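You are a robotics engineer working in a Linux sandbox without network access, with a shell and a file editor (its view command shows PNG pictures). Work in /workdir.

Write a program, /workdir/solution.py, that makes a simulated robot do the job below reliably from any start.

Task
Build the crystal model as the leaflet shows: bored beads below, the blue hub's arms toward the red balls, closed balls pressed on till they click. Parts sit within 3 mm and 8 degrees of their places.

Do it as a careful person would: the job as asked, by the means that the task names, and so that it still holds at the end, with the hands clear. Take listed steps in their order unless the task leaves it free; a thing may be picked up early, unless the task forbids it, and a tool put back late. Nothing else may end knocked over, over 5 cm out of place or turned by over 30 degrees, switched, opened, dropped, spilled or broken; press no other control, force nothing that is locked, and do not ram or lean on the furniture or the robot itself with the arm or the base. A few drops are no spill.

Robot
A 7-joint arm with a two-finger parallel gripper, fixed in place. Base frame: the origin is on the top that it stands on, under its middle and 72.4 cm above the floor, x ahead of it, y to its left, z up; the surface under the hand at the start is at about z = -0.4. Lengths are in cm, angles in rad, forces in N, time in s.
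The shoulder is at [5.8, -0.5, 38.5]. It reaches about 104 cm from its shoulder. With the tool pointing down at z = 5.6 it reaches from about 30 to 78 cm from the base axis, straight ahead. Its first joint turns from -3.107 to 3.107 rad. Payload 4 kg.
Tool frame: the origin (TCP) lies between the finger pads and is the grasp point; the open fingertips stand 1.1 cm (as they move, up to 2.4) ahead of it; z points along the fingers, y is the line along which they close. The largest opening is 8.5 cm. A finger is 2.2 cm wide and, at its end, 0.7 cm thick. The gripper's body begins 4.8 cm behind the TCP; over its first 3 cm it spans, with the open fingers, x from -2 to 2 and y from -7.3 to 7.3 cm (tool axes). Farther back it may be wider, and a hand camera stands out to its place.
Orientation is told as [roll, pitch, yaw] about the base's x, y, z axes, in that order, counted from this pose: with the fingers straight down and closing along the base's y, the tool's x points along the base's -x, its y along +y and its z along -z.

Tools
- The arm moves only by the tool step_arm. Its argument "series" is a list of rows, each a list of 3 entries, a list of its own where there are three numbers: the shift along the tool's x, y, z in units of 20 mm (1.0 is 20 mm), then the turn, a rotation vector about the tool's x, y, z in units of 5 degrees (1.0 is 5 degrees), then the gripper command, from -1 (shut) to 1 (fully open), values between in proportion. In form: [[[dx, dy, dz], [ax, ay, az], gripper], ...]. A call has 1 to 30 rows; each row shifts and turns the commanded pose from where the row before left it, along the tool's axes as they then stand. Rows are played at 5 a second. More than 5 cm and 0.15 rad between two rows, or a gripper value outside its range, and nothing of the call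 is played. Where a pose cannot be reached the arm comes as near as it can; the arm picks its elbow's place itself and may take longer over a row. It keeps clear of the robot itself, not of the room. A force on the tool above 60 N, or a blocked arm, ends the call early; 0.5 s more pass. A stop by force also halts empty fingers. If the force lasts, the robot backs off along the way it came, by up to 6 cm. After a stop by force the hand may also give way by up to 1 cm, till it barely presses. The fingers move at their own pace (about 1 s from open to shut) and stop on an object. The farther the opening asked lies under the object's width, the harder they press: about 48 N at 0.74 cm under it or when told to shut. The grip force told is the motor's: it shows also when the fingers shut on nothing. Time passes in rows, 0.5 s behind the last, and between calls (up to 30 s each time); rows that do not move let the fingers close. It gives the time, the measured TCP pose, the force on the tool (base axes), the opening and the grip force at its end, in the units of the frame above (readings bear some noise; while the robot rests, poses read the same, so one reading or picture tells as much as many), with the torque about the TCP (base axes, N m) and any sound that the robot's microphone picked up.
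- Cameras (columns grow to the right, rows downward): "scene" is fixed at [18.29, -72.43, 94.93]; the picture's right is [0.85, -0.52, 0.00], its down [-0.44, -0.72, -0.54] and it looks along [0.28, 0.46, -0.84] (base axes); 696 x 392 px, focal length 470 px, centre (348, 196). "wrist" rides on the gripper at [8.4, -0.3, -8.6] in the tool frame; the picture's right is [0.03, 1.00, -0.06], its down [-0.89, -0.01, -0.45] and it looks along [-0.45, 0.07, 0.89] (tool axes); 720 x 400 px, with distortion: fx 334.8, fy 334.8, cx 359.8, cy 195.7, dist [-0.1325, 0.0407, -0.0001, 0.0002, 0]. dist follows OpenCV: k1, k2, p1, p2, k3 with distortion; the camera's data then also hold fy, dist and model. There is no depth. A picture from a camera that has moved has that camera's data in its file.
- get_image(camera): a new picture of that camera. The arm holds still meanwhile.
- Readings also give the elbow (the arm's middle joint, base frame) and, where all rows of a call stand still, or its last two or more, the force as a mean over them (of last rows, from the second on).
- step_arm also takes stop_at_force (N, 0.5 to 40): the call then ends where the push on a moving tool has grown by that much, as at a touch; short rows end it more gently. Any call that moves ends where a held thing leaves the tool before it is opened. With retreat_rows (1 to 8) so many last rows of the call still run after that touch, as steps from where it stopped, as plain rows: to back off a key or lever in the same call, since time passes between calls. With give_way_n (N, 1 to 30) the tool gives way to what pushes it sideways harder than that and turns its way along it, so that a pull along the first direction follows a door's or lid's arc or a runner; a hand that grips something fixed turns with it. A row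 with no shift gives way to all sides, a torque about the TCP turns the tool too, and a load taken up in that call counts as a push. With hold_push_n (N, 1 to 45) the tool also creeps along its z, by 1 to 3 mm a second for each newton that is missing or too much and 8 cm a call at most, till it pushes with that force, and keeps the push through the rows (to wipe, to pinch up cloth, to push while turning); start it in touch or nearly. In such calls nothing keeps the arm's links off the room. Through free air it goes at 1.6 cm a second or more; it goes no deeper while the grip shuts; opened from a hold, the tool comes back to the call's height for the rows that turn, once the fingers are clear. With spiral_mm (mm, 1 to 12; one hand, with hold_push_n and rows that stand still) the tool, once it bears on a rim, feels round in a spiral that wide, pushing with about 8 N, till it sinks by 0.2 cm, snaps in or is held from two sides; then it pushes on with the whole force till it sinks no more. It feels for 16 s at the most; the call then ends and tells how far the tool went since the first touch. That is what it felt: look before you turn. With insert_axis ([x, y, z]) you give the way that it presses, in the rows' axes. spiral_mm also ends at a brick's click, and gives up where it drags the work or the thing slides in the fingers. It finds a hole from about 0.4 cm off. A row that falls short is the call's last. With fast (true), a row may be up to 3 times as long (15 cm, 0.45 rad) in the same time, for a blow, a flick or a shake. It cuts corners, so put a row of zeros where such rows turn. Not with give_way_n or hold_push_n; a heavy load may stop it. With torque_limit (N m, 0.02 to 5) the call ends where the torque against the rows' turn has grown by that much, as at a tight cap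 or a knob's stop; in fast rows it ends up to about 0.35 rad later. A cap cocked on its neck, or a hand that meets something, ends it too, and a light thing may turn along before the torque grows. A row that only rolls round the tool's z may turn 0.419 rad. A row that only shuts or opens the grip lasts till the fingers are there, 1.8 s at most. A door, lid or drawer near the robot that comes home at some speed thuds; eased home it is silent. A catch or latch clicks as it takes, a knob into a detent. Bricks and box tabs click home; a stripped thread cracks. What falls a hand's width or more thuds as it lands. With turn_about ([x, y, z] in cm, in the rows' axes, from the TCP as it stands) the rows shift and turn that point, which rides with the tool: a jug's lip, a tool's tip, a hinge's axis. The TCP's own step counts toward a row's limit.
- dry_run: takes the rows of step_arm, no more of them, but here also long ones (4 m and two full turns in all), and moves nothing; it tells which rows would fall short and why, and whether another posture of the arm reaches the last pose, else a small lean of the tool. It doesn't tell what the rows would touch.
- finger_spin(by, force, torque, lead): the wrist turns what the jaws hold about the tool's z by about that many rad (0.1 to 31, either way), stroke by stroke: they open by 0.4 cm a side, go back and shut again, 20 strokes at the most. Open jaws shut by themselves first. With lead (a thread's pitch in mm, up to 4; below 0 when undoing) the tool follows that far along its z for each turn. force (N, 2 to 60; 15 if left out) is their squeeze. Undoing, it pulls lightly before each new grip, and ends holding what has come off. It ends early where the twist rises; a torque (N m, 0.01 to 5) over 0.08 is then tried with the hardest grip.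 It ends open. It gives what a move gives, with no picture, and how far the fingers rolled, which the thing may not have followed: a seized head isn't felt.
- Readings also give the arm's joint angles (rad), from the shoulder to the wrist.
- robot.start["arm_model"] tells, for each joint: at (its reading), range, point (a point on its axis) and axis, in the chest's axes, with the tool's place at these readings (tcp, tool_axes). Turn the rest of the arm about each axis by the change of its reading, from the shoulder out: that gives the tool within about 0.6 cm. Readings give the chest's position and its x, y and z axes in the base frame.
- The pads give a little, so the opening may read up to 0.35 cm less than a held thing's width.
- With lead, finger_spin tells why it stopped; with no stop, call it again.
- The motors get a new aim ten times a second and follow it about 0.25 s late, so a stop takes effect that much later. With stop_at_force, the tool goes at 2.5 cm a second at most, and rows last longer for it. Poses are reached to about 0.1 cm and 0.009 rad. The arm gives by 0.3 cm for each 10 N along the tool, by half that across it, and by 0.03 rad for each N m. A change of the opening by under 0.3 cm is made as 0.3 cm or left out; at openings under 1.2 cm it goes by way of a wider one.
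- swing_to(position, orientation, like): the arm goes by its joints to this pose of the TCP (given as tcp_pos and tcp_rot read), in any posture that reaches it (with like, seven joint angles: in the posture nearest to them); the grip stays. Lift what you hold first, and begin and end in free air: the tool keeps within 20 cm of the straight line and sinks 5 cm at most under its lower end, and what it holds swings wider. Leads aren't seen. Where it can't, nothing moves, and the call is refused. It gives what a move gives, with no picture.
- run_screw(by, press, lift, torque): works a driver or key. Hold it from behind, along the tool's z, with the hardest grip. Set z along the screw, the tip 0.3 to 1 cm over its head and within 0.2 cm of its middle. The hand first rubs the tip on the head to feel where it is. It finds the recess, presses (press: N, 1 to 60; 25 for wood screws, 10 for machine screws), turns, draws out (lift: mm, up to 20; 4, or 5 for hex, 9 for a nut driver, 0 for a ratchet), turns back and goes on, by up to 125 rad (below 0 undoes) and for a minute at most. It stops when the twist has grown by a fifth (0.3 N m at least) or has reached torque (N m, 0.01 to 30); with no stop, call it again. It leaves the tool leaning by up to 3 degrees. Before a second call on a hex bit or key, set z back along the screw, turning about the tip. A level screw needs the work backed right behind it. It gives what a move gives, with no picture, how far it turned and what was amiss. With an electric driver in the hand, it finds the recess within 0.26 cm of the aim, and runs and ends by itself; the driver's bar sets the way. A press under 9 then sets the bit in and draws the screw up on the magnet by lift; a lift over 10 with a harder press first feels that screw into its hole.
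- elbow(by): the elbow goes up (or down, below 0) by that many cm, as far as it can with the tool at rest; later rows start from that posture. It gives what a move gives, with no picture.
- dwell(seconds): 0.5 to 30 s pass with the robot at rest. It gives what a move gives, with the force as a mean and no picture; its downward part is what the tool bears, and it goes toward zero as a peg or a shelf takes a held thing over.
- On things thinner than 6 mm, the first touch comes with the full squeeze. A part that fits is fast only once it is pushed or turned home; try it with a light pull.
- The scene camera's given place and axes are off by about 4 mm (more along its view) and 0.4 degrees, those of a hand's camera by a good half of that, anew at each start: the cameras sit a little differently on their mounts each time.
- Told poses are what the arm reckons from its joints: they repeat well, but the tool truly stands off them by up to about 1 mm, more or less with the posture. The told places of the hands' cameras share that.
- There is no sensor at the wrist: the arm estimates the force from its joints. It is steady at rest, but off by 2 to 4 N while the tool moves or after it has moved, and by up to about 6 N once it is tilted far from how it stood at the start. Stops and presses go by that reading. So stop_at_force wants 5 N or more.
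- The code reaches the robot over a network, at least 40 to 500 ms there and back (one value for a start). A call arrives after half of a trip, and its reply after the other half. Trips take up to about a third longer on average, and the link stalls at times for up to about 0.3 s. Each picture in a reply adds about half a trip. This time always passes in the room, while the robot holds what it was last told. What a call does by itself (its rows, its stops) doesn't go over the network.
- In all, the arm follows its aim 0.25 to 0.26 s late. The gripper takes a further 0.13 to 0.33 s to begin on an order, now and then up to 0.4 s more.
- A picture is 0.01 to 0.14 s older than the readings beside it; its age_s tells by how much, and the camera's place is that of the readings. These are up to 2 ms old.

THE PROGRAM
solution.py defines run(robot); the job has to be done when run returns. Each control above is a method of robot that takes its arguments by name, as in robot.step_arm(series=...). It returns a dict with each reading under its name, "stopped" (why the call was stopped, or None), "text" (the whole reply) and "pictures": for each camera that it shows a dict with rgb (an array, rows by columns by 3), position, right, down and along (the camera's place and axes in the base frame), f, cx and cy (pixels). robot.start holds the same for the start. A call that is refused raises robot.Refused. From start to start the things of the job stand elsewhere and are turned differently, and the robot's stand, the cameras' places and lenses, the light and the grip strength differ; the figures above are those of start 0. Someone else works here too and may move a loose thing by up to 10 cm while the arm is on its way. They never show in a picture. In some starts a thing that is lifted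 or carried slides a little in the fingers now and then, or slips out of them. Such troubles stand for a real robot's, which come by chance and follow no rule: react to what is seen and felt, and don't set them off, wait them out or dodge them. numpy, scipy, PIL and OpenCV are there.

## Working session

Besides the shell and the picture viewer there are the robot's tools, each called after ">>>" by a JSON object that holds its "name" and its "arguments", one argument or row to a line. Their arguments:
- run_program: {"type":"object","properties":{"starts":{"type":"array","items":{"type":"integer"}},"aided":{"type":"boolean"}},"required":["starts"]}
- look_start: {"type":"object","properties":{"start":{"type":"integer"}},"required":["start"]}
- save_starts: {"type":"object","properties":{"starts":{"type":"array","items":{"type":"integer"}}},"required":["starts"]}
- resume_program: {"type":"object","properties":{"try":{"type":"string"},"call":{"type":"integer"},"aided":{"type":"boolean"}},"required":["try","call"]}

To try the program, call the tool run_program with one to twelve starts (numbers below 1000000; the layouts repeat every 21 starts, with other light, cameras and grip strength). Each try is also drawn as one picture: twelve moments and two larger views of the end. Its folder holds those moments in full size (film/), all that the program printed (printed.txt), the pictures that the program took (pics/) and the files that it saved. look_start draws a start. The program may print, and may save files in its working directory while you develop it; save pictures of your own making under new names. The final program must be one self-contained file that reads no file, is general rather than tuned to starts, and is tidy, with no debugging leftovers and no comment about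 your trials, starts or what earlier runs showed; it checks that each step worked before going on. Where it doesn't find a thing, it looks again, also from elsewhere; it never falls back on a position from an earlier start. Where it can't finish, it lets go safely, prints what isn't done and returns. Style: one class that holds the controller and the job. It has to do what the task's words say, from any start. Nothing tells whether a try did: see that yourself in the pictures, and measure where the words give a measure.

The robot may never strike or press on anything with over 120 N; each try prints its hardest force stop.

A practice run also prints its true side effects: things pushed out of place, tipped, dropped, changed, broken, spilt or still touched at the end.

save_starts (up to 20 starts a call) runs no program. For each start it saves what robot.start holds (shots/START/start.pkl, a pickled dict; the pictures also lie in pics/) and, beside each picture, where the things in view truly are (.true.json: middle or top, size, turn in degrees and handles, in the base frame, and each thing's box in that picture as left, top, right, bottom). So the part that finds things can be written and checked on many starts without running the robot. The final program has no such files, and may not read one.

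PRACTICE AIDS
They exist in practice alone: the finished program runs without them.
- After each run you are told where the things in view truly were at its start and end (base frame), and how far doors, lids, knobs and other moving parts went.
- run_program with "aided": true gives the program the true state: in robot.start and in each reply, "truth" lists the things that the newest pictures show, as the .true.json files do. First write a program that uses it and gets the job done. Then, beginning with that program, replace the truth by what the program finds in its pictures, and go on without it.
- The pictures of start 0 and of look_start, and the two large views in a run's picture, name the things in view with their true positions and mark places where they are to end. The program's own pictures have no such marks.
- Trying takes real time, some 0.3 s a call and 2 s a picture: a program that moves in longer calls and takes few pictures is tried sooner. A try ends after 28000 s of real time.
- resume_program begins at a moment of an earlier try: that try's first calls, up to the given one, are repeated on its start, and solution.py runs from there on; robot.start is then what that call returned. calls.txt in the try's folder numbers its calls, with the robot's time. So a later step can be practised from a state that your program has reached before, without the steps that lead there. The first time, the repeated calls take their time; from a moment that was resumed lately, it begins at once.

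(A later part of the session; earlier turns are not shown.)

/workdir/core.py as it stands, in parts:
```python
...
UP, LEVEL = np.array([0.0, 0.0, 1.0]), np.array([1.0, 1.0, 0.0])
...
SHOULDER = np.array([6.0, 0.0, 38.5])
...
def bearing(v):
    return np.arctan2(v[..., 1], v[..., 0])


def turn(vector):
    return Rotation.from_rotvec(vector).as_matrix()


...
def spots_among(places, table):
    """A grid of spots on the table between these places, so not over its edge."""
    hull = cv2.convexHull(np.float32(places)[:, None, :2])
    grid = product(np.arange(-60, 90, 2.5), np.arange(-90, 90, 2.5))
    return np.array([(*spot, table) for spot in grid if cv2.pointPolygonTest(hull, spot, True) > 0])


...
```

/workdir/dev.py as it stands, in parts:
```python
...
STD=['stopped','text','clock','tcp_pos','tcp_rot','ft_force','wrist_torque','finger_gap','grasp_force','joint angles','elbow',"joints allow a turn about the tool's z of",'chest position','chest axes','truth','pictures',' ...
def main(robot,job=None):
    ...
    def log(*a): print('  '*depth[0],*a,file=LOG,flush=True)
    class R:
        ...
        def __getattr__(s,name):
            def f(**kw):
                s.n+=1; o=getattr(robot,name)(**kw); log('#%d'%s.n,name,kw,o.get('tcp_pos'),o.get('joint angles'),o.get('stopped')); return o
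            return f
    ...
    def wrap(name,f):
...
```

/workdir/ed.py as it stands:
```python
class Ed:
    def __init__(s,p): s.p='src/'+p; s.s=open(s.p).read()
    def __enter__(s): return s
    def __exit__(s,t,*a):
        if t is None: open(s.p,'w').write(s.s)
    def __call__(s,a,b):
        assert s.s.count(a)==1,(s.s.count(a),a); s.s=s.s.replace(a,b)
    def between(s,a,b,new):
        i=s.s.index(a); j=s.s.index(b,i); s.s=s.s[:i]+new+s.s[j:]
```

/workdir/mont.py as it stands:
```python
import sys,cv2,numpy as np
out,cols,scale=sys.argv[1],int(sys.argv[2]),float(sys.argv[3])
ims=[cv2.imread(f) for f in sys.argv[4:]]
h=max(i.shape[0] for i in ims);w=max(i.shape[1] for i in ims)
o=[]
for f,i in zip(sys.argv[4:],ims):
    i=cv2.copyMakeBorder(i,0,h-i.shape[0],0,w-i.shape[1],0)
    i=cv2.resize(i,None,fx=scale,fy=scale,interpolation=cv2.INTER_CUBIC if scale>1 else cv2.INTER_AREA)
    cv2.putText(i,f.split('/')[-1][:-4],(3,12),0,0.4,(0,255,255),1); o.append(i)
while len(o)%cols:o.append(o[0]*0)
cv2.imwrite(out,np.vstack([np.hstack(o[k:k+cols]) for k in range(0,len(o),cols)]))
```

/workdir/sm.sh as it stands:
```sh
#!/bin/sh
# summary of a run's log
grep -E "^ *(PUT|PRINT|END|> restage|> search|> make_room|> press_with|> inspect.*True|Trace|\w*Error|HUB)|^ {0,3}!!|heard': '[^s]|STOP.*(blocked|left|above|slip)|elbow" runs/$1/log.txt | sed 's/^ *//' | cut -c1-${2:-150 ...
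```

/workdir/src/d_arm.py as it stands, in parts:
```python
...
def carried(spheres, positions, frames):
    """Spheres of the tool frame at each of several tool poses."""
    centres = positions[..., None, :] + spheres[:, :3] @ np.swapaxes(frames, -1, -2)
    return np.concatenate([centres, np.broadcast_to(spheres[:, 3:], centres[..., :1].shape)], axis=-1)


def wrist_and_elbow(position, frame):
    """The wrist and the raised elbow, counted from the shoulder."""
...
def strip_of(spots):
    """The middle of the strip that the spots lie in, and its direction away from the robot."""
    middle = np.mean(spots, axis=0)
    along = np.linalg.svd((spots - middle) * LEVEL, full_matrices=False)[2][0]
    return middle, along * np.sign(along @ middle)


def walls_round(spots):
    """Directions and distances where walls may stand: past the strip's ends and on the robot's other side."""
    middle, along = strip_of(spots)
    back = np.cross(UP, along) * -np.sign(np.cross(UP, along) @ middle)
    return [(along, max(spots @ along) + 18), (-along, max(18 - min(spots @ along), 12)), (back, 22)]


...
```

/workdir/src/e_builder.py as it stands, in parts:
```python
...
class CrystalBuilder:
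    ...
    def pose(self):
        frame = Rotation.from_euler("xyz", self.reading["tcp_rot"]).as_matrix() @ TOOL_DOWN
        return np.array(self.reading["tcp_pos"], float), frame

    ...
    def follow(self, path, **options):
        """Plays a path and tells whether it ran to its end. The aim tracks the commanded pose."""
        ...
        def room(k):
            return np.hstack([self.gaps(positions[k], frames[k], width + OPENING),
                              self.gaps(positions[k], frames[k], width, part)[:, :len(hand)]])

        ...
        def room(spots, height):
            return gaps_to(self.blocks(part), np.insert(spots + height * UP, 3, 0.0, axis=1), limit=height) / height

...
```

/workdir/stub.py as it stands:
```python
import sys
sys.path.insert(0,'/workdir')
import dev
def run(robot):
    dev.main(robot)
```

```bash
cd /workdir && python3 mont.py v/m.png 3 0.7 shots/{1,5,7,12,13,18}/pics/*scene.png && grep -n "def spots_among" -A14 src/c_find.py && grep -h " elbow " runs/030_start40[0-3]/log.txt | sed 's/^ *//' | cut -c1-140 | head -12
```

```text
269:def spots_among(places, table):
270-    """A grid of spots on the table between these places, so not over its edge."""
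271-    hull = cv2.convexHull(np.float32(places)[:, None, :2])
272-    grid = product(np.arange(-60, 90, 2.5), np.arange(-90, 90, 2.5))
273-    return np.array([(*spot, table) for spot in grid if cv2.pointPolygonTest(hull, spot, True) > 0])
274-
275-
276-def resting_height(colour):
277-    return HUB_HALF if colour == "blue" else RADIUS[colour] - FLAT
278-
279-
280-def grip_width(colour):
281-    return 2 * (SLEEVE_RADIUS if colour == "blue" else RADIUS[colour])
282-
283-
#610 elbow {'by': 5.308338192857697} [14.57, -37.62, 7.57] [-1.595, 0.848, -0.213, 2.457, -0.065, -0.557, 0.367] None
#693 elbow {'by': 2.5943329412113485} [31.16, -31.11, 20.69] [-1.285, 0.539, -0.326, 1.93, -0.061, 0.724, 2.443] None
#722 elbow {'by': 2.5199864543817228} [6.28, -30.96, 27.99] [-0.974, 0.428, 0.478, 1.901, 0.096, 1.168, -1.056] None
#767 elbow {'by': 6.914676591341873} [52.22, -39.84, 28.41] [-1.136, 0.74, -0.227, 1.398, -0.574, 0.939, 1.651] None
#788 elbow {'by': 3.9212068055138474} [33.95, -38.1, 24.84] [-1.011, 0.642, 0.297, 1.606, -0.616, 1.175, -1.553] None
#829 elbow {'by': 3.1042403311346476} [59.42, -36.9, 26.64] [-1.025, 0.81, -0.286, 1.333, -0.508, 0.845, 2.548] None
#855 elbow {'by': 13.79634783151765} [35.91, -26.87, 19.93] [-0.229, 0.625, 0.314, 1.869, 0.283, 0.846, -2.496] None
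#905 elbow {'by': 4.71949206313424} [42.62, -29.17, 20.67] [-0.335, 0.696, 0.377, 1.602, -0.077, 0.997, -2.45] None
#913 elbow {'by': 5.750264028985896} [33.42, -18.14, 20.49] [-0.937, 0.421, -0.452, 2.169, 0.318, 0.611, 2.347] None
#933 elbow {'by': 3.493782580087398} [52.2, -39.74, 28.41] [-1.159, 0.742, -0.265, 1.403, -0.55, 0.925, 1.644] None
#954 elbow {'by': 3.2283865137962664} [33.89, -38.08, 24.81] [-0.967, 0.648, 0.367, 1.613, -0.654, 1.19, -1.522] None
#972 elbow {'by': 3.2546963025363453} [33.46, -18.02, 20.43] [-0.913, 0.415, -0.422, 2.169, 0.293, 0.607, 2.372] None
```

View /workdir/v/m.png

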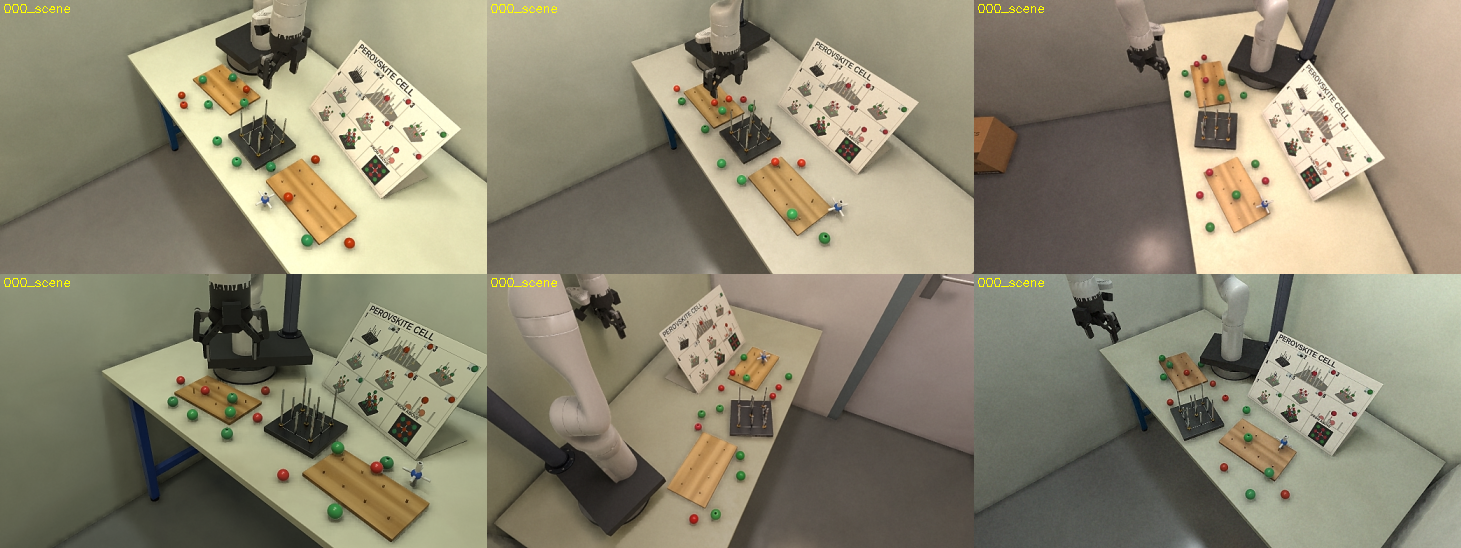

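```bash
cd /workdir && cat > e1.py <<'E'
from ed import Ed
with Ed('e_builder.py') as r:
    r('''        droop = (SHOULDER + wrist_and_elbow(*self.aim)[1] - self.reading["elbow"])[2]
        if droop > 2.5:
            self.reading = self.robot.elbow(by=min(float(droop), 30.0))
        poses =''','''        self.raise_elbow()
        poses =''')
    r('''        if not all(self.follow(path) for path in paths):
            raise RuntimeError("the arm was stopped on its way")
''','''        for positions, frames in paths:
            for leg in np.array_split(np.arange(len(positions)), len(positions) // 12 + 1):
                if not self.follow((positions[leg], frames[leg])):
                    raise RuntimeError("the arm was stopped on its way")
                self.raise_elbow()
''')
    r('''    def route(self, goal):''','''    def raise_elbow(self):
        """The elbow drifts sideways as the hand turns; this puts it back on top, where the plans have it."""
        drift = SHOULDER + wrist_and_elbow(*self.aim)[1] - self.reading["elbow"]
        if norm(drift) > 6.5:
            self.reading = self.robot.elbow(by=float(np.clip(drift[2] + 2, 2, 30)))

    def route(self, goal):''')
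    r('''        forearm = SHOULDER + np.moveaxis(np.linspace(wrist, elbow, 7), 0, -2)
        return np.concatenate([carried(spheres, positions, frames), np.insert(forearm, 3, 5.5, axis=-1)], axis=-2)
''','''        forearm = np.linspace(np.insert(SHOULDER + wrist, 3, 5.5, -1), np.insert(SHOULDER + elbow, 3, 8.5, -1), 7)
        return np.concatenate([carried(spheres, positions, frames), np.moveaxis(forearm, 0, -2)], axis=-2)
''')
    r('''        self.spots, self.walls = spots_among([*places, SHOULDER], self.table), walls_round(places)
''','''        self.spots = spots_among([*places, SHOULDER], self.table)
        self.walls = walls_round(places, [pose[3] for pose in self.boards + list(self.leaflet or [])[:1]])
''')
    r('''        costs += norm(spots - self.aim[0], axis=1) / 150 - room(spots, 16.0) - 2 * room(spots, 5.0)
''','''        costs += norm(spots - self.aim[0], axis=1) / 150 - room(spots, 16.0) - 2 * room(spots, 5.0)
        # A ball that gets away rolls on as the fingers point, and that should not be over the table's open side.
        costs -= (spots + 15 * frames[..., 2]) @ self.walls[-1][0] / 40
''')
with Ed('d_arm.py') as r:
    r('''def walls_round(spots):
    """Directions and distances where walls may stand: past the strip's ends and on the robot's other side."""
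    middle, along = strip_of(spots)
''','''def walls_round(spots, yaws=()):
    """Directions and distances where walls may stand: past the strip's ends and on the robot's other side.

    The yaws are those of things that lie along the table.
    """
    middle, along = strip_of(spots)
    along = turn(np.mean([0] + [wrap(yaw - bearing(along), np.pi) for yaw in 2 * list(yaws)]) * UP) @ along
''')
E
PYTHONPATH=. python3 e1.py && sh build.sh && python3 - <<'E'
s=open('/workdir/dev.py').read()
s=s.replace("log('#%d'%s.n,name,kw,o.get('tcp_pos'),o.get('joint angles'),o.get('stopped')); return o","M=K.SHOULDER+K.wrist_and_elbow(*b.aim)[1]; log('#%d'%s.n,name,'%.1f'%kw.get('by',0),'t%.0f'%o['clock'],'dev %.1f -> %.1f'%(norm(M-b.reading['elbow']),norm(M-o['elbow'])),np.subtract(o['tcp_pos'],b.reading['tcp_pos']),o.get('stopped') or '',{k:v for k,v in o.items() if k not in STD} or ''); return o")
open('/workdir/dev.py','w').write(s)
s=open('/workdir/sm.sh').read().replace('|elbow"','|leant|elbow"'); open('/workdir/sm.sh','w').write(s)
E
cat > br.sh <<'E'
#!/bin/sh
# br.sh NNN : a very brief summary of all tries of one run
for d in runs/$1_*; do echo "== $(basename $d) tips $(grep -c '> press_with' $d/log.txt) leant $(grep -c leant $d/log.txt) elbow $(grep -c ' elbow ' $d/log.txt) $(grep -hE '^ (END|CLOCK)' $d/log.txt | tr -d '\n')"
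sh sm.sh $(basename $d) 130 | grep -vE "elbow|HUB|fingertips|inspect|END|is built" | sed 's/  */ /g; s/err \[[^]]*\]//; s/PUT.*tilt/ ->/; s/PUT <.*/ ->/; s/> restage/R/; s/\[[^]]*\] n[0-9]* //; s/ d0 f[0-9]//' | uniq | tr '\n' ';' | cut -c1-${2:-900}; echo; done
E
diff stub.py solution.py
```

```text
(no output)
```

>>> {"name": "run_program", "arguments": {
  "starts": [412],
  "aided": true
}}

```text
start 412: the program ran to its end; ended at 906 s after 691 calls; force stops 0; side effects: none; picture: runs/031_start412/film.png
truly, at the start (base frame, cm): crystal model base middle [52.8, -17.0, 7.0], turned -52.0 degrees; green bead middle [41.1, -0.4, 1.3], turned -90.0 degrees; green bead middle [15.4, -30.9, 1.3], turned 25.0 degrees; green bead middle [48.0, -4.3, 1.3], turned 114.0 degrees; green bead middle [67.9, -3.0, 2.5], turned 105.0 degrees; red bead middle [35.8, -3.6, 1.1], turned 90.0 degrees; blue hub middle [82.1, -2.1, 4.6], turned 62.0 degrees; green ball middle [30.6, -29.1, 1.4], turned -78.0 degrees; green ball middle [36.5, -24.2, 1.4], turned 133.0 degrees; green ball middle [77.9, 6.3, 2.6], turned 114.0 degrees; green ball middle [81.9, -16.7, 1.4], turned -116.0 degrees; red ball middle [10.0, -26.4, 1.2], turned 180.0 degrees; red ball middle [57.0, 2.7, 1.2], turned 33.0 degrees; red ball middle [73.6, -16.7, 1.2], turned 131.0 degrees; red ball middle [67.7, -17.4, 1.2], turned 178.0 degrees; red ball middle [66.6, 4.1, 2.4], turned 75.0 degrees
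truly, at the end (base frame, cm): crystal model base middle [52.6, -17.0, 7.0], turned -53.0 degrees; green bead middle [45.7, -15.9, 4.2], turned -108.0 degrees; green bead middle [59.6, -18.0, 4.2], turned 83.0 degrees; green bead middle [53.6, -10.0, 4.2], turned 77.0 degrees; green bead middle [51.6, -23.9, 4.2], turned 64.0 degrees; red bead middle [52.7, -17.0, 4.2], turned 72.0 degrees; blue hub middle [52.6, -16.9, 9.1], turned 35.0 degrees; green ball middle [45.6, -16.0, 14.2], turned -50.0 degrees; green ball middle [53.6, -10.0, 14.2], turned 158.0 degrees; green ball middle [59.6, -18.0, 14.2], turned 89.0 degrees; green ball middle [51.6, -24.0, 14.2], turned -140.0 degrees; red ball middle [55.6, -21.0, 9.2], turned -123.0 degrees; red ball middle [56.6, -14.0, 9.2], turned 39.0 degrees; red ball middle [49.6, -13.0, 9.2], turned 123.0 degrees; red ball middle [52.6, -17.0, 14.2], turned 142.0 degrees; red ball middle [48.6, -20.0, 9.2], turned 110.0 degrees
The model is built.
```

```bash
cd /workdir && sh br.sh 031; grep -h " elbow " runs/031_start412/log.txt | sed 's/^ *//' | cut -c1-140 | head -40
```

```text
== 031_start412 tips 2 leant 0 elbow 15  CLOCK 906.2 END built 15 cpu 34
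!! a red ball does not go on its rod; -> 71;R <red hole 105>; -> 0;

#4 elbow 5.4 t6 dev 13.0 -> 4.4 [-0.03  0.02  0.01]  {'out of reach, approached as far as the arm can': 'row 1'}
#31 elbow 3.9 t47 dev 9.0 -> 4.9 [-0.01  0.02 -0.05]  {'out of reach, approached as far as the arm can': 'row 1'}
#37 elbow 3.3 t62 dev 8.4 -> 4.8 [-0.01 -0.01  0.01]  {'out of reach, approached as far as the arm can': 'row 1'}
#39 elbow 3.7 t66 dev 9.5 -> 4.3 [-0.02 -0.05  0.1 ]  {'out of reach, approached as far as the arm can': 'row 1'}
#51 elbow 3.6 t81 dev 9.2 -> 4.9 [ 0.1  -0.07  0.07]  {'out of reach, approached as far as the arm can': 'row 1'}
#53 elbow 3.9 t85 dev 9.7 -> 4.3 [0.   0.02 0.  ]  {'out of reach, approached as far as the arm can': 'row 1'}
#69 elbow 3.9 t110 dev 10.7 -> 5.3 [ 0.    0.04 -0.02]  {'out of reach, approached as far as the arm can': 'row 1'}
#72 elbow 2.7 t113 dev 6.5 -> 4.9 [-0.02  0.02 -0.03]  {'out of reach, approached as far as the arm can': 'row 1'}
#421 elbow 6.7 t555 dev 16.8 -> 3.6 [-0.02  0.01  0.02]  {'out of reach, approached as far as the arm can': 'row 1'}
#435 elbow 3.1 t575 dev 7.3 -> 4.4 [ 0.01  0.09 -0.06]  {'out of reach, approached as far as the arm can': 'row 1'}
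#443 elbow 3.8 t584 dev 8.7 -> 4.6 [-0.07  0.02  0.02]  {'out of reach, approached as far as the arm can': 'row 1'}
#454 elbow 3.7 t599 dev 9.2 -> 4.3 [ 0.    0.04 -0.03]  {'out of reach, approached as far as the arm can': 'row 1'}
#460 elbow 3.2 t612 dev 8.6 -> 5.7 [-0.01 -0.01 -0.02]  {'out of reach, approached as far as the arm can': 'row 1'}
#462 elbow 4.5 t616 dev 12.5 -> 5.9 [ 0.02 -0.01 -0.02]  {'out of reach, approached as far as the arm can': 'row 1'}
#501 elbow 9.2 t664 dev 21.0 -> 5.3 [0.02 0.   0.  ]  {'out of reach, approached as far as the arm can': 'row 1'}
```

```bash
cd /workdir && cat src/b_vision.py src/c_find.py
```

```text
# ---------------------------------------------------------------- pictures

def white_gains(picture):
    """Channel gains that make the bright, pale parts of a picture grey."""
    pixels = np.asarray(picture["rgb"], float)[::3, ::3].reshape(-1, 3) + 1
    top = pixels.max(axis=1)
    pale = pixels[(pixels.min(axis=1) > 0.62 * top) & (top < 252)]
    if len(pale) < 100:
        return np.ones(3)
    white = np.median(pale[pale.sum(axis=1) >= np.percentile(pale.sum(axis=1), 60)], axis=0)
    return white.mean() / white


def make_view(picture, gains):
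    """A picture with its camera and with a mask for each colour of the kit."""
    rgb = (np.asarray(picture["rgb"]) * gains).astype(np.float32)
    level = np.log(cv2.GaussianBlur(rgb, (0, 0), 0.8) + 6)
    red, blue = level[..., 0] - level[..., 1], level[..., 2] - level[..., 1]
    grey = np.sqrt(rgb @ np.float32([0.3, 0.55, 0.15]) + 5)
    shade = grey / np.percentile(grey[::4, ::4], 85)
    warmth = red - blue - np.percentile((red - blue)[shade > 0.85], 35)
    masks = {
        "green": (red < -0.3) & (blue < -0.03),
        "red": (red > 0.62) & (red - blue > 0.35),
        "blue": (blue > 0.3) & (blue - red > 0.55),
        "wood": (warmth > 0.15) & (red > 0) & (red < 0.62) & (shade > 0.5),
        "dark": shade < 0.78,
    }
    axes = Rotation.from_matrix([picture["right"], picture["down"], picture["along"]]).as_matrix()
    position = np.array(picture["position"], float)
    matrix = np.array([[picture["f"], 0, picture["cx"]],
                       [0, picture.get("fy", picture["f"]), picture["cy"]], [0, 0, 1]], float)
    return Record(rgb=rgb, grey=grey, masks={name: mask.astype(np.float32) for name, mask in masks.items()},
                  free=np.ones(rgb.shape[:2], np.float32), f=matrix[0, 0], matrix=matrix,
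                  dist=np.array(picture.get("dist", np.zeros(5)), float),
                  told=(position, axes), position=position, axes=axes, swell=-0.2)


def correct_mount(view, error):
    """Moves the view's camera from its told pose by an error as calibrate gives it."""
    position, axes = view.told
    view.position, view.axes, view.swell = position + error[:3] @ axes, turn(error[3:6]) @ axes, error[6]


def project(view, points):
    q = (np.asarray(points, float) - view.position) @ view.axes.T
    depth = np.maximum(q[..., 2], 1e-3)
    x, y = np.clip(q[..., 0] / depth, -4, 4), np.clip(q[..., 1] / depth, -4, 4)
    k1, k2, p1, p2, k3 = view.dist
    r2 = np.minimum(x * x + y * y, 4)
    scale = 1 + r2 * (k1 + r2 * (k2 + r2 * k3))
    u = x * scale + 2 * p1 * x * y + p2 * (r2 + 2 * x * x)
    v = y * scale + 2 * p2 * x * y + p1 * (r2 + 2 * y * y)
    return np.stack([u, v], axis=-1) * np.diag(view.matrix)[:2] + view.matrix[:2, 2]


def rays(view, pixels):
    pixels = np.asarray(pixels, float)
    flat = cv2.undistortPointsIter(pixels.reshape(-1, 1, 2), view.matrix, view.dist,
                                   None, None, (3, 30, 1e-8)).reshape(-1, 2)
    return unit(np.c_[flat, np.ones(len(flat))] @ view.axes).reshape(*pixels.shape[:-1], 3)


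def at_height(view, ray, z):
    """Where rays from the camera come down to a height."""
    return view.position + ray * ((z - view.position[2]) / np.minimum(ray[..., 2:], -1e-3))


def sample(image, pixels, border=cv2.BORDER_CONSTANT):
    grid = np.asarray(pixels, np.float32)
    flat = grid.reshape(-1, 2)
    rows = np.resize(flat, (-(-len(flat) // 256), 256, 2))
    values = cv2.remap(image, rows, None, cv2.INTER_LINEAR, borderMode=border)
    return values.reshape(-1, *image.shape[2:])[:len(flat)].reshape(grid.shape[:-1] + image.shape[2:])


def in_sight(view, points):
    """Whether points fall inside the picture and beside the hand."""
    return sample(view.free, project(view, points)) > 0.99


def meet(origins, directions):
    """The point nearest to several lines."""
    squares = np.eye(3) - directions[..., :, None] * directions[..., None, :]
    return np.linalg.solve(squares.sum(axis=0) + 1e-9 * np.eye(3),
                           (squares @ origins[..., None]).sum(axis=0))[..., 0]


def fit_circle(points, tolerance):
    """Middle, radius and inlier count of the circle that passes most of the points."""
    if len(points) < 16:
        return np.zeros(2), 0.0, 0
    rows, squares = np.c_[2 * points, np.ones(len(points))], np.sum(points ** 2, axis=1)
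    picks = np.random.default_rng(0).integers(len(points), size=(80, 3))
    trials = np.linalg.solve(rows[picks] + 1e-7 * np.eye(3), squares[picks][..., None])[..., 0]

    def misses(c):
        radius = np.sqrt(np.abs(c[..., 2] + np.sum(c[..., :2] ** 2, axis=-1)))
        return np.abs(norm(points - c[..., None, :2], axis=-1) - radius[..., None]), radius

    best = trials[np.argmin(np.minimum(misses(trials)[0], tolerance).sum(axis=1))]
    for _ in range(4):
        weight = np.clip(1 - (misses(best)[0] / (1.5 * tolerance)) ** 2, 1e-4, 1)
        best = np.linalg.lstsq(rows * weight[:, None], squares * weight, rcond=None)[0]
    miss, radius = misses(best)
    return best[:2], float(radius), int(np.sum(miss < tolerance))


def mask_circle(view, colour, pixels, radii, spokes, size):
    """The circle on which the spokes leave the colour's mask."""
    inside = sample(view.masks[colour], pixels) > 0.5
    leaves = inside[:, :-1] & ~inside[:, 1:] & (sample(view.free, pixels[:, 1:]) > 0.99)
    edges, valid = radii[::-1][np.argmax(leaves[:, ::-1], axis=1)], leaves.any(axis=1)
    return fit_circle((spokes * edges[:, None])[valid], 0.9 + 0.02 * size)


def contrast_circle(view, colour, pixels, radii, spokes, size):
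    """The nearby circle of highest contrast; the sheen on a ball's rim hides its colour there."""
    colours, inside = sample(view.rgb, pixels), sample(view.masks[colour], pixels)
    contrast = np.log1p(norm(np.roll(colours, 4, axis=1) - np.roll(colours, -4, axis=1), axis=2) / 15)
    contrast *= np.roll(sample(view.free, pixels) * (1 - 0.7 * inside), -8, axis=1)
    contrast *= inside[:, radii < 0.85 * size].max(axis=1, keepdims=True)
    steps = np.linspace(-1, 1, 13) * 0.16 * size
    trials = np.array(list(product(steps, steps, steps[3:] + size)))
    along = trials[:, :2] @ spokes.T
    edges = along + np.sqrt(trials[:, 2:] ** 2 - np.sum(trials[:, :2] ** 2, axis=1, keepdims=True) + along ** 2)
    cells = np.clip(np.round((edges - radii[0]) / (radii[1] - radii[0])).astype(int), 4, len(radii) - 9)
    best = trials[np.argmax(contrast[np.arange(len(spokes)), cells].sum(axis=1))]
    return best[:2], best[2], len(spokes)


def edge_circle(view, colour, pixels, radii, spokes, size):
    """The circle through the steepest point of each spoke, to a fraction of a pixel."""
    inside, free = sample(view.masks[colour], pixels) > 0.5, sample(view.free, pixels) > 0.99
    light = cv2.GaussianBlur(sample(view.rgb, pixels) ** 2.2, (9, 1), 2.0)
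    slope = norm(np.gradient(light, axis=1), axis=2) * (np.abs(radii - size) < 2.3)
    peak = np.maximum(slope - 0.7 * slope.max(axis=1, keepdims=True), 0) + 1e-9
    valid = (inside[:, (radii > 0.75 * size - 2) & (radii < size)].any(axis=1)
             & ~inside[:, np.searchsorted(radii, size + 3.5)] & free[:, np.abs(radii - size) < 2.3].all(axis=1))
    return fit_circle((spokes * (peak @ radii / peak.sum(axis=1))[:, None])[valid], 0.45)


def fit_sphere(view, colour, ray, size):
    """Fits the outline of a ball, from a rough direction and a rough radius in pixels."""
    spokes = heading(np.arange(90) * 2 * np.pi / 90)[:, :2]
    for stage in (mask_circle, mask_circle, contrast_circle, edge_circle, edge_circle):
        if stage is contrast_circle and (size < 14 or colour == "blue"):
            continue
        plane, reach = np.array(across(ray)), max(5.0, 0.45 * size)
        radii = size + np.arange(-reach, reach, 0.25)
        pixels = project(view, view.position + ray * view.f + (spokes @ plane)[:, None] * radii[:, None])
        middle, size, hits = stage(view, colour, pixels, radii, spokes, size)
        if hits < 12 or not 3 < size < 150 or norm(middle) > 2 * size:
            return None
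        ray = unit(ray * view.f + middle @ plane)
    distance = RADIUS[colour] * np.hypot(view.f, size) / (size - view.swell)
    return Record(view=view, colour=colour, ray=ray, size=size, rim=hits / len(spokes),
                  distance=distance, centre=view.position + ray * distance)


def sphere_near(view, colour, centre):
    """The outline of a ball that is expected about here, or None."""
    offset = centre - view.position
    size = view.f * RADIUS[colour] / np.sqrt(max(offset @ offset - RADIUS[colour] ** 2, 1.0))
    found = fit_sphere(view, colour, unit(offset), size)
    if found and abs(found.size - size) < 0.15 * size + 0.5 and angle(found.ray, offset) * view.f < size:
        return found
    return None


def find_spheres(view, colour):
    """All round patches of a colour."""
    mask = cv2.morphologyEx(view.masks[colour].astype(np.uint8), cv2.MORPH_OPEN, np.ones((2, 2)))
    mask = cv2.morphologyEx(mask, cv2.MORPH_CLOSE, np.ones((9, 9) if colour == "blue" else (3, 3)))
    outlines = cv2.findContours(mask, cv2.RETR_EXTERNAL, cv2.CHAIN_APPROX_SIMPLE)[0]
    for outline in outlines:
        cv2.fillPoly(mask, [cv2.convexHull(outline) if colour == "blue" else outline], 1)
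    depth = cv2.distanceTransform(mask, cv2.DIST_L2, 5)
    found = []
    for _ in range(60):
        _, size, _, pixel = cv2.minMaxLoc(depth)
        if not 3 < size < 200:
            break
        cv2.circle(depth, pixel, int(1.3 * size + 1), 0, -1)
        ray = rays(view, pixel)
        ball = fit_sphere(view, colour, ray, size * (ray @ view.axes[2]) ** 0.7)
        if ball and ball.rim > 0.3 and all(angle(ball.ray, b.ray) * view.f > 0.5 * b.size for b in found):
            found.append(ball)
    return found


def group_sightings(sightings):
    """Gathers sightings from several views that agree on one ball."""
    groups = []
    for seen in sorted(sightings, key=lambda s: -s.size * s.rim):
        for group in groups:
            if group[0].colour != seen.colour or any(s.view is seen.view for s in group):
                continue
            both = group + [seen]
            centre = centre_of(both)
            if all(norm(np.cross(centre - s.view.position, s.ray)) < 0.7
                   and abs(norm(centre - s.view.position) / s.distance - 1) < 0.1 for s in both):
                group.append(seen)
                break
        else:
            groups.append([seen])
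    return groups


def centre_of(sightings):
    """The middle of a ball from its directions and, more weakly, its apparent sizes."""
    weights = [(np.eye(3) - 0.998 * np.outer(s.ray, s.ray)) * (s.rim / s.distance) ** 2 for s in sightings]
    return np.linalg.solve(sum(weights), sum(w @ s.centre for w, s in zip(weights, sightings)))


def calibrate(groups):
    """The hand camera's error (shift, turn, swell of outlines in pixels) that makes all views agree."""
    def misses(error):
        terms = [error / [0.25, 0.25, 0.25, 0.005, 0.005, 0.005, 0.3]]
        spin = turn(error[3:6])
        for group in groups:
            origins = np.array([s.view.told[0] + error[:3] @ s.view.told[1] for s in group])
            aims = np.array([s.view.axes @ s.ray @ spin @ s.view.told[1] for s in group])
            offsets = meet(origins, aims) - origins
            f, radius = group[0].view.f, RADIUS[group[0].colour]
            sizes = f * radius / np.sqrt(np.sum(offsets ** 2, axis=1) - radius ** 2)
            terms.append((unit(offsets) - aims).ravel() * f / 0.3)
            terms.append((sizes + error[6] - [s.size for s in group]) / 0.2)
        return np.concatenate(terms)

    return least_squares(misses, np.zeros(7), loss="soft_l1", x_scale=[1, 1, 1, 0.02, 0.02, 0.02, 1]).x


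# ---------------------------------------------------------------- finding the kit

DIRECTIONS = globe(2400)


def hole_evidence(seen):
    """For each direction from a ball's middle: how much it looks like a hole, and how well it shows."""
    view, radius, channel = seen.view, RADIUS[seen.colour], 0 if seen.colour == "red" else 1
    front = DIRECTIONS @ seen.ray < -0.3
    aims = DIRECTIONS[front]
    mouth = (radius - FLAT) * aims[:, None] + 0.13 * circle(aims, 6)
    ring = unit(aims[:, None] * radius + 0.58 * circle(aims, 12))
    pixels, shown = project(view, seen.centre + radius * ring), ring @ seen.ray < -0.25
    skin = sample(view.rgb, pixels)
    around = np.sort(np.where(shown, skin[..., channel], 999), axis=1)[:, :2].mean(axis=1)
    inside = sample(view.rgb, project(view, seen.centre + mouth))[..., channel].mean(axis=1)
    coloured = skin[..., channel] > (1.4, 1.15)[channel] * skin[..., 1 - channel]
    clear = (np.mean(coloured | ~shown, axis=1) > 0.8) & (sample(view.free, pixels) > 0.99).all(axis=1)
    darkness, weight = np.zeros((2, len(DIRECTIONS)))
    darkness[front] = np.maximum(1 - inside / (0.85 * around + 1), 0)
    weight[front] = clear * (min(seen.size, 25) / 25 * (-aims @ seen.ray - 0.22)) ** 2
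    return darkness, weight


def find_hole(darkness, weight):
    """The direction of the plainest hole in summed evidence, or None."""
    score = darkness / (weight + 0.01)
    best = int(np.argmax(score))
    if score[best] < 0.2:
        return None
    near = DIRECTIONS @ DIRECTIONS[best] > 0.95
    return unit(np.maximum(score[near] - 0.5 * score[best], 0) @ DIRECTIONS[near])


def pixel_size(view, points):
    return norm(points - view.position, axis=-1, keepdims=True) / view.f


def rod_contrast(view, starts, ends, radius, count):
    """How plainly the two long edges of rods show; one value for each rod."""
    points = starts[..., None, :] + (ends - starts)[..., None, :] * np.linspace(0, 1, count)[:, None]
    side = np.cross(unit(ends - starts)[..., None, :], unit(points - view.position))
    length, side, step = norm(side, axis=-1), unit(side), 0.9 * pixel_size(view, points)
    total = 0
    for edge in (-radius, radius):
        inner, outer = (project(view, points + side * (edge + s)) for s in (-step, step))
        jump = norm(sample(view.rgb, inner) - sample(view.rgb, outer), axis=-1)
        total = total + np.log1p(jump / 15) * (sample(view.free, inner) * sample(view.free, outer) > 0.99)
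    return np.mean(total * length, axis=-1)


def placed(poses, points):
    """Points of a thing that stands at each of the poses (x, y, z, yaw)."""
    poses = np.asarray(poses, float)
    return poses[..., None, :3] + np.asarray(points, float) @ np.swapaxes(turn(poses[..., 3:] * UP), -1, -2)


def rectangle(half_x, half_y, spots):
    """Points along the four sides of a rectangle, and their outward normals."""
    normals = np.repeat([[1, 0, 0], [0, 1, 0], [-1, 0, 0], [0, -1, 0]], len(spots), axis=0).astype(float)
    along = np.cross(UP, normals) * np.tile(spots, 4)[:, None]
    return (normals + along) * [half_x, half_y, 0], normals


def line_contrast(view, poses, width=0.2):
    """How plainly the white square on the base shows, point by point, and which points are in sight."""
    points, normals = rectangle(5, 5, np.r_[-0.8:-0.15:8j, 0.15:0.8:8j])
    pixels = [project(view, placed(poses, points + PLATE_TOP * UP + s * width * normals)) for s in (0, -1, 1)]
    middle, left, right = (sample(view.grey, p) for p in pixels)
    shown = sample(view.free, pixels[1]) * sample(view.free, pixels[2]) > 0.99
    shown &= sample(view.masks["red"], pixels[0]) + sample(view.masks["green"], pixels[0]) < 0.5
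    ridge = middle - (left + right) / 2 - 0.3 * np.abs(left - right)
    return np.log1p(np.maximum(ridge, 0)) * shown, shown


def slab_contrast(view, layer, poses, half, top, width):
    """How much a layer falls off across the outline of a slab."""
    points, normals = rectangle(*half, np.linspace(-0.92, 0.92, 14))
    foot = placed(poses, points)
    outward = placed(poses, points + normals) - foot
    side_shows = np.sum((view.position - foot) * outward, axis=-1, keepdims=True) > 0
    outline = foot + np.where(side_shows, 0, top) * UP
    inner, outer = (project(view, outline + s * width * outward) for s in (-1, 1))
    shown = sample(view.free, inner) * sample(view.free, outer) > 0.99
    return np.mean(np.log1p(np.maximum(sample(layer, inner) - sample(layer, outer), 0)) * shown, axis=-1)


def find_slabs(views, colour, z, top, half, count=5):
    """Rough poses of the plainest rectangles of this size and colour, as seen from above."""
    cell, cells = 0.5, 360
    origin = np.mean([view.position for view in views], axis=0)[:2] - cell * cells / 2
    grid = np.dstack([*np.meshgrid(*[o + cell * np.arange(cells) for o in origin]),
                      np.full((cells, cells), z + top)])
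    total, weight = np.zeros((2, cells, cells), np.float32)
    for view in views:
        pixels = project(view, grid)
        shown = sample(view.free, pixels)
        total += shown * sample(view.masks[colour], pixels)
        weight += shown
    plan, found = total / (weight + 0.1), []
    inner, outer = (tuple(int((h + rim) / cell) * 2 + 1 for h in half) for rim in (-0.2, 1.6))
    for degrees in range(0, 90 if half[0] == half[1] else 180, 3):
        warp = cv2.getRotationMatrix2D((cells / 2, cells / 2), degrees, 1)
        turned = cv2.warpAffine(plan, warp, (cells, cells))
        core, whole = (cv2.boxFilter(turned, -1, size, normalize=False) for size in (inner, outer))
        score = core / np.prod(inner) - (whole - core) / (np.prod(outer) - np.prod(inner))
        for _ in range(count):
            _, value, _, spot = cv2.minMaxLoc(score)
            cv2.circle(score, spot, int(14 / cell), -1, -1)
            middle = origin + cell * cv2.invertAffineTransform(warp) @ [*spot, 1]
            found.append((value, np.r_[middle, z, np.radians(degrees)]))
    poses = []
    for value, pose in sorted(found, key=lambda f: -f[0]):
        if value > 0.25 and all(norm(pose[:2] - other[:2]) > 14 for other in poses):
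            poses.append(pose)
    return poses[:count]


def fit_board(views, pose):
    for width in (0.8, 0.25):
        def score(rows):
            poses = np.insert(rows, 2, pose[2], axis=1)
            return sum(slab_contrast(v, v.masks["wood"], poses, BOARD_HALF, BOARD_TOP, w)
                       for v in views for w in (width, width / 2))
        pose = np.insert(climb(score, pose[[0, 1, 3]], [width, width, width / 12], 2)[0], 2, pose[2])
    return pose


def find_boards(views, table, spots):
    """The two peg boards, which lie among these spots."""
    poses = find_slabs(views, "wood", table, BOARD_TOP, BOARD_HALF)
    return [fit_board(views, pose) for pose in poses if norm(spots - pose[:3], axis=1).min() < 15][:2]


def fit_base(views, pose, built=()):
    """Refines the base's pose; also gives the share of its marks that show where they should."""
    feet = [(*rod, tip - 6.5) for rod, tip in TIP.items()]
    tips = [(*rod, tip - 0.4) for rod, tip in TIP.items()]
    balls = [(sphere_near(view, colour, placed(pose, [(*rod, z)])[0]), (*rod, z))
             for view in views for colour, rod, z in built if colour != "blue"]
    balls, height = [(seen, place) for seen, place in balls if seen and seen.rim > 0.45], pose[2]

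    def outline(poses, width):
        return sum(slab_contrast(v, -v.grey, poses, (PLATE_HALF,) * 2, PLATE_TOP, width) for v in views)

    def ball_misses(poses):
        return [norm(np.cross(placed(poses, [place])[..., 0, :] - seen.centre, seen.ray), axis=-1)
                for seen, place in balls]

    def detail(poses):
        lines = sum(line_contrast(v, poses)[0].mean(axis=-1) for v in views)
        rods = sum(rod_contrast(v, placed(poses, feet), placed(poses, tips), ROD_RADIUS, 16).mean(axis=-1)
                   for v in views)
        return (lines + 2 * rods + 0.3 * outline(poses, 0.12) - 0.5 * len(views) * (poses[:, 2] - height) ** 2
                - 0.08 * sum(np.log1p((m / 0.08) ** 2) for m in ball_misses(poses)))

    rough = pose
    for width in (0.8, 0.3):
        rough = climb(lambda p: outline(p, width) + outline(p, width / 2), rough,
                      [width / 2, width / 2, 0, width / 16], 2)[0]
    pose = max((climb(detail, start, [0.06, 0.06, 0.08, 0.008], 3) for start in (pose, rough)),
               key=lambda fit: fit[1])[0]
    lines, shown = np.concatenate([line_contrast(view, pose) for view in views], axis=1)
    hits = np.sum(lines > 0.4) + 8 * sum(m < 0.15 for m in ball_misses(pose))
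    return pose, hits / max(shown.sum() + 8 * len(balls), 20)


def find_base(views, table):
    fits = [fit_base(views, pose) for pose in find_slabs(views, "dark", table, PLATE_TOP, (PLATE_HALF,) * 2)]
    pose, share = max(fits, key=lambda fit: fit[1], default=(None, 0))
    return pose if share > 0.2 else None


def find_leaflet(views, table):
    """The leaning leaflet, from print that several views share: (x, y, z, yaw) of its foot, half width."""
    sift, matcher = cv2.SIFT_create(900), cv2.BFMatcher()
    marks, points = [], [np.zeros((0, 3))]
    for view in views:
        keys, codes = sift.detectAndCompute(np.clip(view.grey ** 2, 0, 255).astype(np.uint8),
                                            view.free.astype(np.uint8))
        if len(keys) > 10:
            marks.append((view.position, rays(view, [k.pt for k in keys]), codes))
    for (here, aims, codes), (there, others, other_codes) in combinations(marks, 2):
        pairs = np.array([(m.queryIdx, m.trainIdx) for m, second in matcher.knnMatch(codes, other_codes, k=2)
                          if m.distance < 0.8 * second.distance]).reshape(-1, 2).astype(int)
        both = np.array([aims[pairs[:, 0]], others[pairs[:, 1]]])
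        spots = meet(np.array([here, there])[:, None], both)
        good = (norm(np.cross(spots - here, both[0]), axis=1) < 0.15) & (angle(*both) > 0.1)
        points.append(spots[good & (spots[:, 2] > table + 2) & (spots[:, 2] < table + 27)])
    points = np.concatenate(points)
    if len(points) < 20:
        return None
    points = points[np.unique(np.round(points / 0.7), axis=0, return_index=True)[1]]
    setback = (points[:, 2] - table) / np.tan(LEAFLET_SLOPE)
    best = (0, 0.0, 0.0)
    for yaw in np.radians(np.arange(360)):
        feet = np.sort(points @ heading(yaw + np.pi / 2) - setback)
        votes = np.searchsorted(feet, feet + 0.8) - np.arange(len(feet))
        best = max(best, (votes.max(), yaw, feet[np.argmax(votes)] + 0.4))
    votes, yaw, foot = best
    if votes < 20:
        return None
    along, back = heading(yaw), heading(yaw + np.pi / 2)
    spread = np.sort(points[np.abs(points @ back - setback - foot) < 0.5] @ along)
    ends = np.searchsorted(spread, spread + LEAFLET_WIDTH - 1)
    first = int(np.argmax(ends - np.arange(len(spread))))
    low, high = spread[first], spread[ends[first] - 1]
    middle = along * (low + high) / 2 + back * foot + table * UP
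    return np.r_[middle, yaw], LEAFLET_WIDTH - (high - low) / 2


def hub_match(view, centres, frames):
    """How well hubs at these poses fit a view. A frame's columns are two arms and the sleeve."""
    centres = np.broadcast_to(centres, (len(frames), 3))
    toward = unit(view.position - centres[0])
    skin = globe(200)
    skin = RADIUS["blue"] * skin[skin @ toward > 0.3]
    hidden, edges = np.zeros((len(frames), len(skin)), bool), 0
    for k, (radius, length) in enumerate([(ARM_RADIUS, HUB_ARM)] * 2 + [(SLEEVE_RADIUS, HUB_HALF)]):
        axis = frames[:, :, k]
        lean, along = (axis @ toward)[:, None], axis @ skin.T
        closing, slant = skin @ toward - along * lean, np.maximum(1 - lean ** 2, 1e-6)
        travel = np.maximum(-closing / slant, 0)
        miss = RADIUS["blue"] ** 2 - along ** 2 + 2 * travel * closing + travel ** 2 * slant
        hidden |= (miss < radius ** 2) & (np.abs(along + travel * lean) < length)
        for way in (axis, -axis):
            edges = edges + rod_contrast(view, centres + 1.5 * way, centres + (length - 0.1) * way, radius, 5)
    pixels = project(view, centres[:, None] + skin if np.ptp(centres, axis=0).any() else centres[0] + skin)
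    blue = (2 * sample(view.masks["blue"], pixels) - 1) * sample(view.free, pixels)
    return edges / 6 + 2 * np.mean(np.where(hidden, -blue, blue), axis=1)


def fit_hub(views, centre, upright=False):
    """The hub's frame that best fits the views, with its sleeve pointing up rather than down."""
    def score(frames):
        return sum(hub_match(view, centre, frames) for view in views)

    if upright:
        frames = turn(np.radians(np.arange(0, 90, 0.5))[:, None] * UP)
        return frames[np.argmax(score(frames))]
    axes = globe(600)[:300]
    frames = (turn(shortest_turn(UP, axes))[:, None]
              @ turn(np.radians(np.arange(0, 90, 9))[:, None] * UP)).reshape(-1, 3, 3)
    fits = []
    for frame in frames[np.argsort(-score(frames))[:8]]:
        change, value = climb(lambda rows: score(turn(rows) @ frame), np.zeros(3), [0.06] * 3, 3)
        fits.append((value, turn(change) @ frame))
    frame = max(fits, key=lambda fit: fit[0])[1]
    return frame if frame[2, 2] > 0 else frame * [1, -1, -1]


def shows_seated(view, colour, place):
    """Whether the picture shows a part of this colour at this place on a rod."""
    if colour == "blue":
        return hub_match(view, place, fit_hub([view], place, upright=True)[None])[0] > 2
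    seen = sphere_near(view, colour, place)
    return seen is not None and seen.rim > 0.3 and miss(seen, place) < 0.35


def table_height(groups):
    """From balls that lie on the table or, a step higher, on a board."""
    feet = np.array([centre_of(group)[2] - resting_height(group[0].colour) for group in groups])
    levels = np.r_[feet, feet - BOARD_TOP]
    votes = np.sum(np.abs(levels - levels[:, None]) < 0.3, axis=1) - 0.3 * np.abs(levels)
    return float(np.median(levels[np.abs(levels - levels[np.argmax(votes)]) < 0.3]))


def spots_among(places, table):
    """A grid of spots on the table between these places, so not over its edge."""
    hull = cv2.convexHull(np.float32(places)[:, None, :2])
    grid = product(np.arange(-60, 90, 2.5), np.arange(-90, 90, 2.5))
    return np.array([(*spot, table) for spot in grid if cv2.pointPolygonTest(hull, spot, True) > 0])


def resting_height(colour):
    return HUB_HALF if colour == "blue" else RADIUS[colour] - FLAT


def grip_width(colour):
    return 2 * (SLEEVE_RADIUS if colour == "blue" else RADIUS[colour])


def new_part(colour, centre, rolled):
    """What is known of a part. Failures count the tries to take it, doubts those to put it on a rod;
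    balked lists the tool frames in which the hand did not get to it."""
    return Record(colour=colour, centre=centre, frame=np.eye(3), rolled=rolled, failures=0, doubts=0, hole=None,
                  examined=False, sightings=[], views=[], balked=[], seen_from=None)


def moved_part(part, centre, frame):
    """The same part at another pose, not yet seen there."""
    moved = new_part(part.colour, centre, part.rolled)
    moved.frame, moved.failures, moved.doubts = frame, part.failures, part.doubts
    return moved


def miss(seen, point):
    """How far a sighting is from a point; its distance from the camera is less sure and counts less."""
    offset = point - seen.centre
    return norm(offset - (1 - min(3 / seen.distance, 0.5)) * (offset @ seen.ray) * seen.ray)


def add_sighting(part, seen):
    """Adds a sighting to those of a part, or begins anew with it if the part has been shifted."""
    tolerance = 0.12 + 0.006 * seen.distance / seen.rim + 0.05 * min(part.failures, 4)
    if len(part.sightings) > 1 and miss(seen, part.centre) > tolerance:
        part.sightings, part.views, part.examined = [], [], False
    part.seen_from = seen.view.position
    if part.colour == "blue":
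        part.views = sorted(part.views + [seen.view], key=lambda v: norm(v.position - part.centre))[:4]
    else:
        seen.darkness, seen.weight = hole_evidence(seen)
    del seen.view
    older = [s for s in part.sightings if angle(s.ray, seen.ray) > 0.1 or s.distance < 0.9 * seen.distance]
    part.sightings = sorted(older + [seen], key=lambda s: s.distance / s.rim)[:10]
    part.centre = centre_of(part.sightings)
    if part.colour != "blue":
        part.hole = find_hole(sum(s.darkness * s.weight for s in part.sightings),
                              sum(s.weight for s in part.sightings))


def well_seen(part):
    return any(angle(a.ray, b.ray) > 0.35 for a, b in combinations(part.sightings, 2))
```

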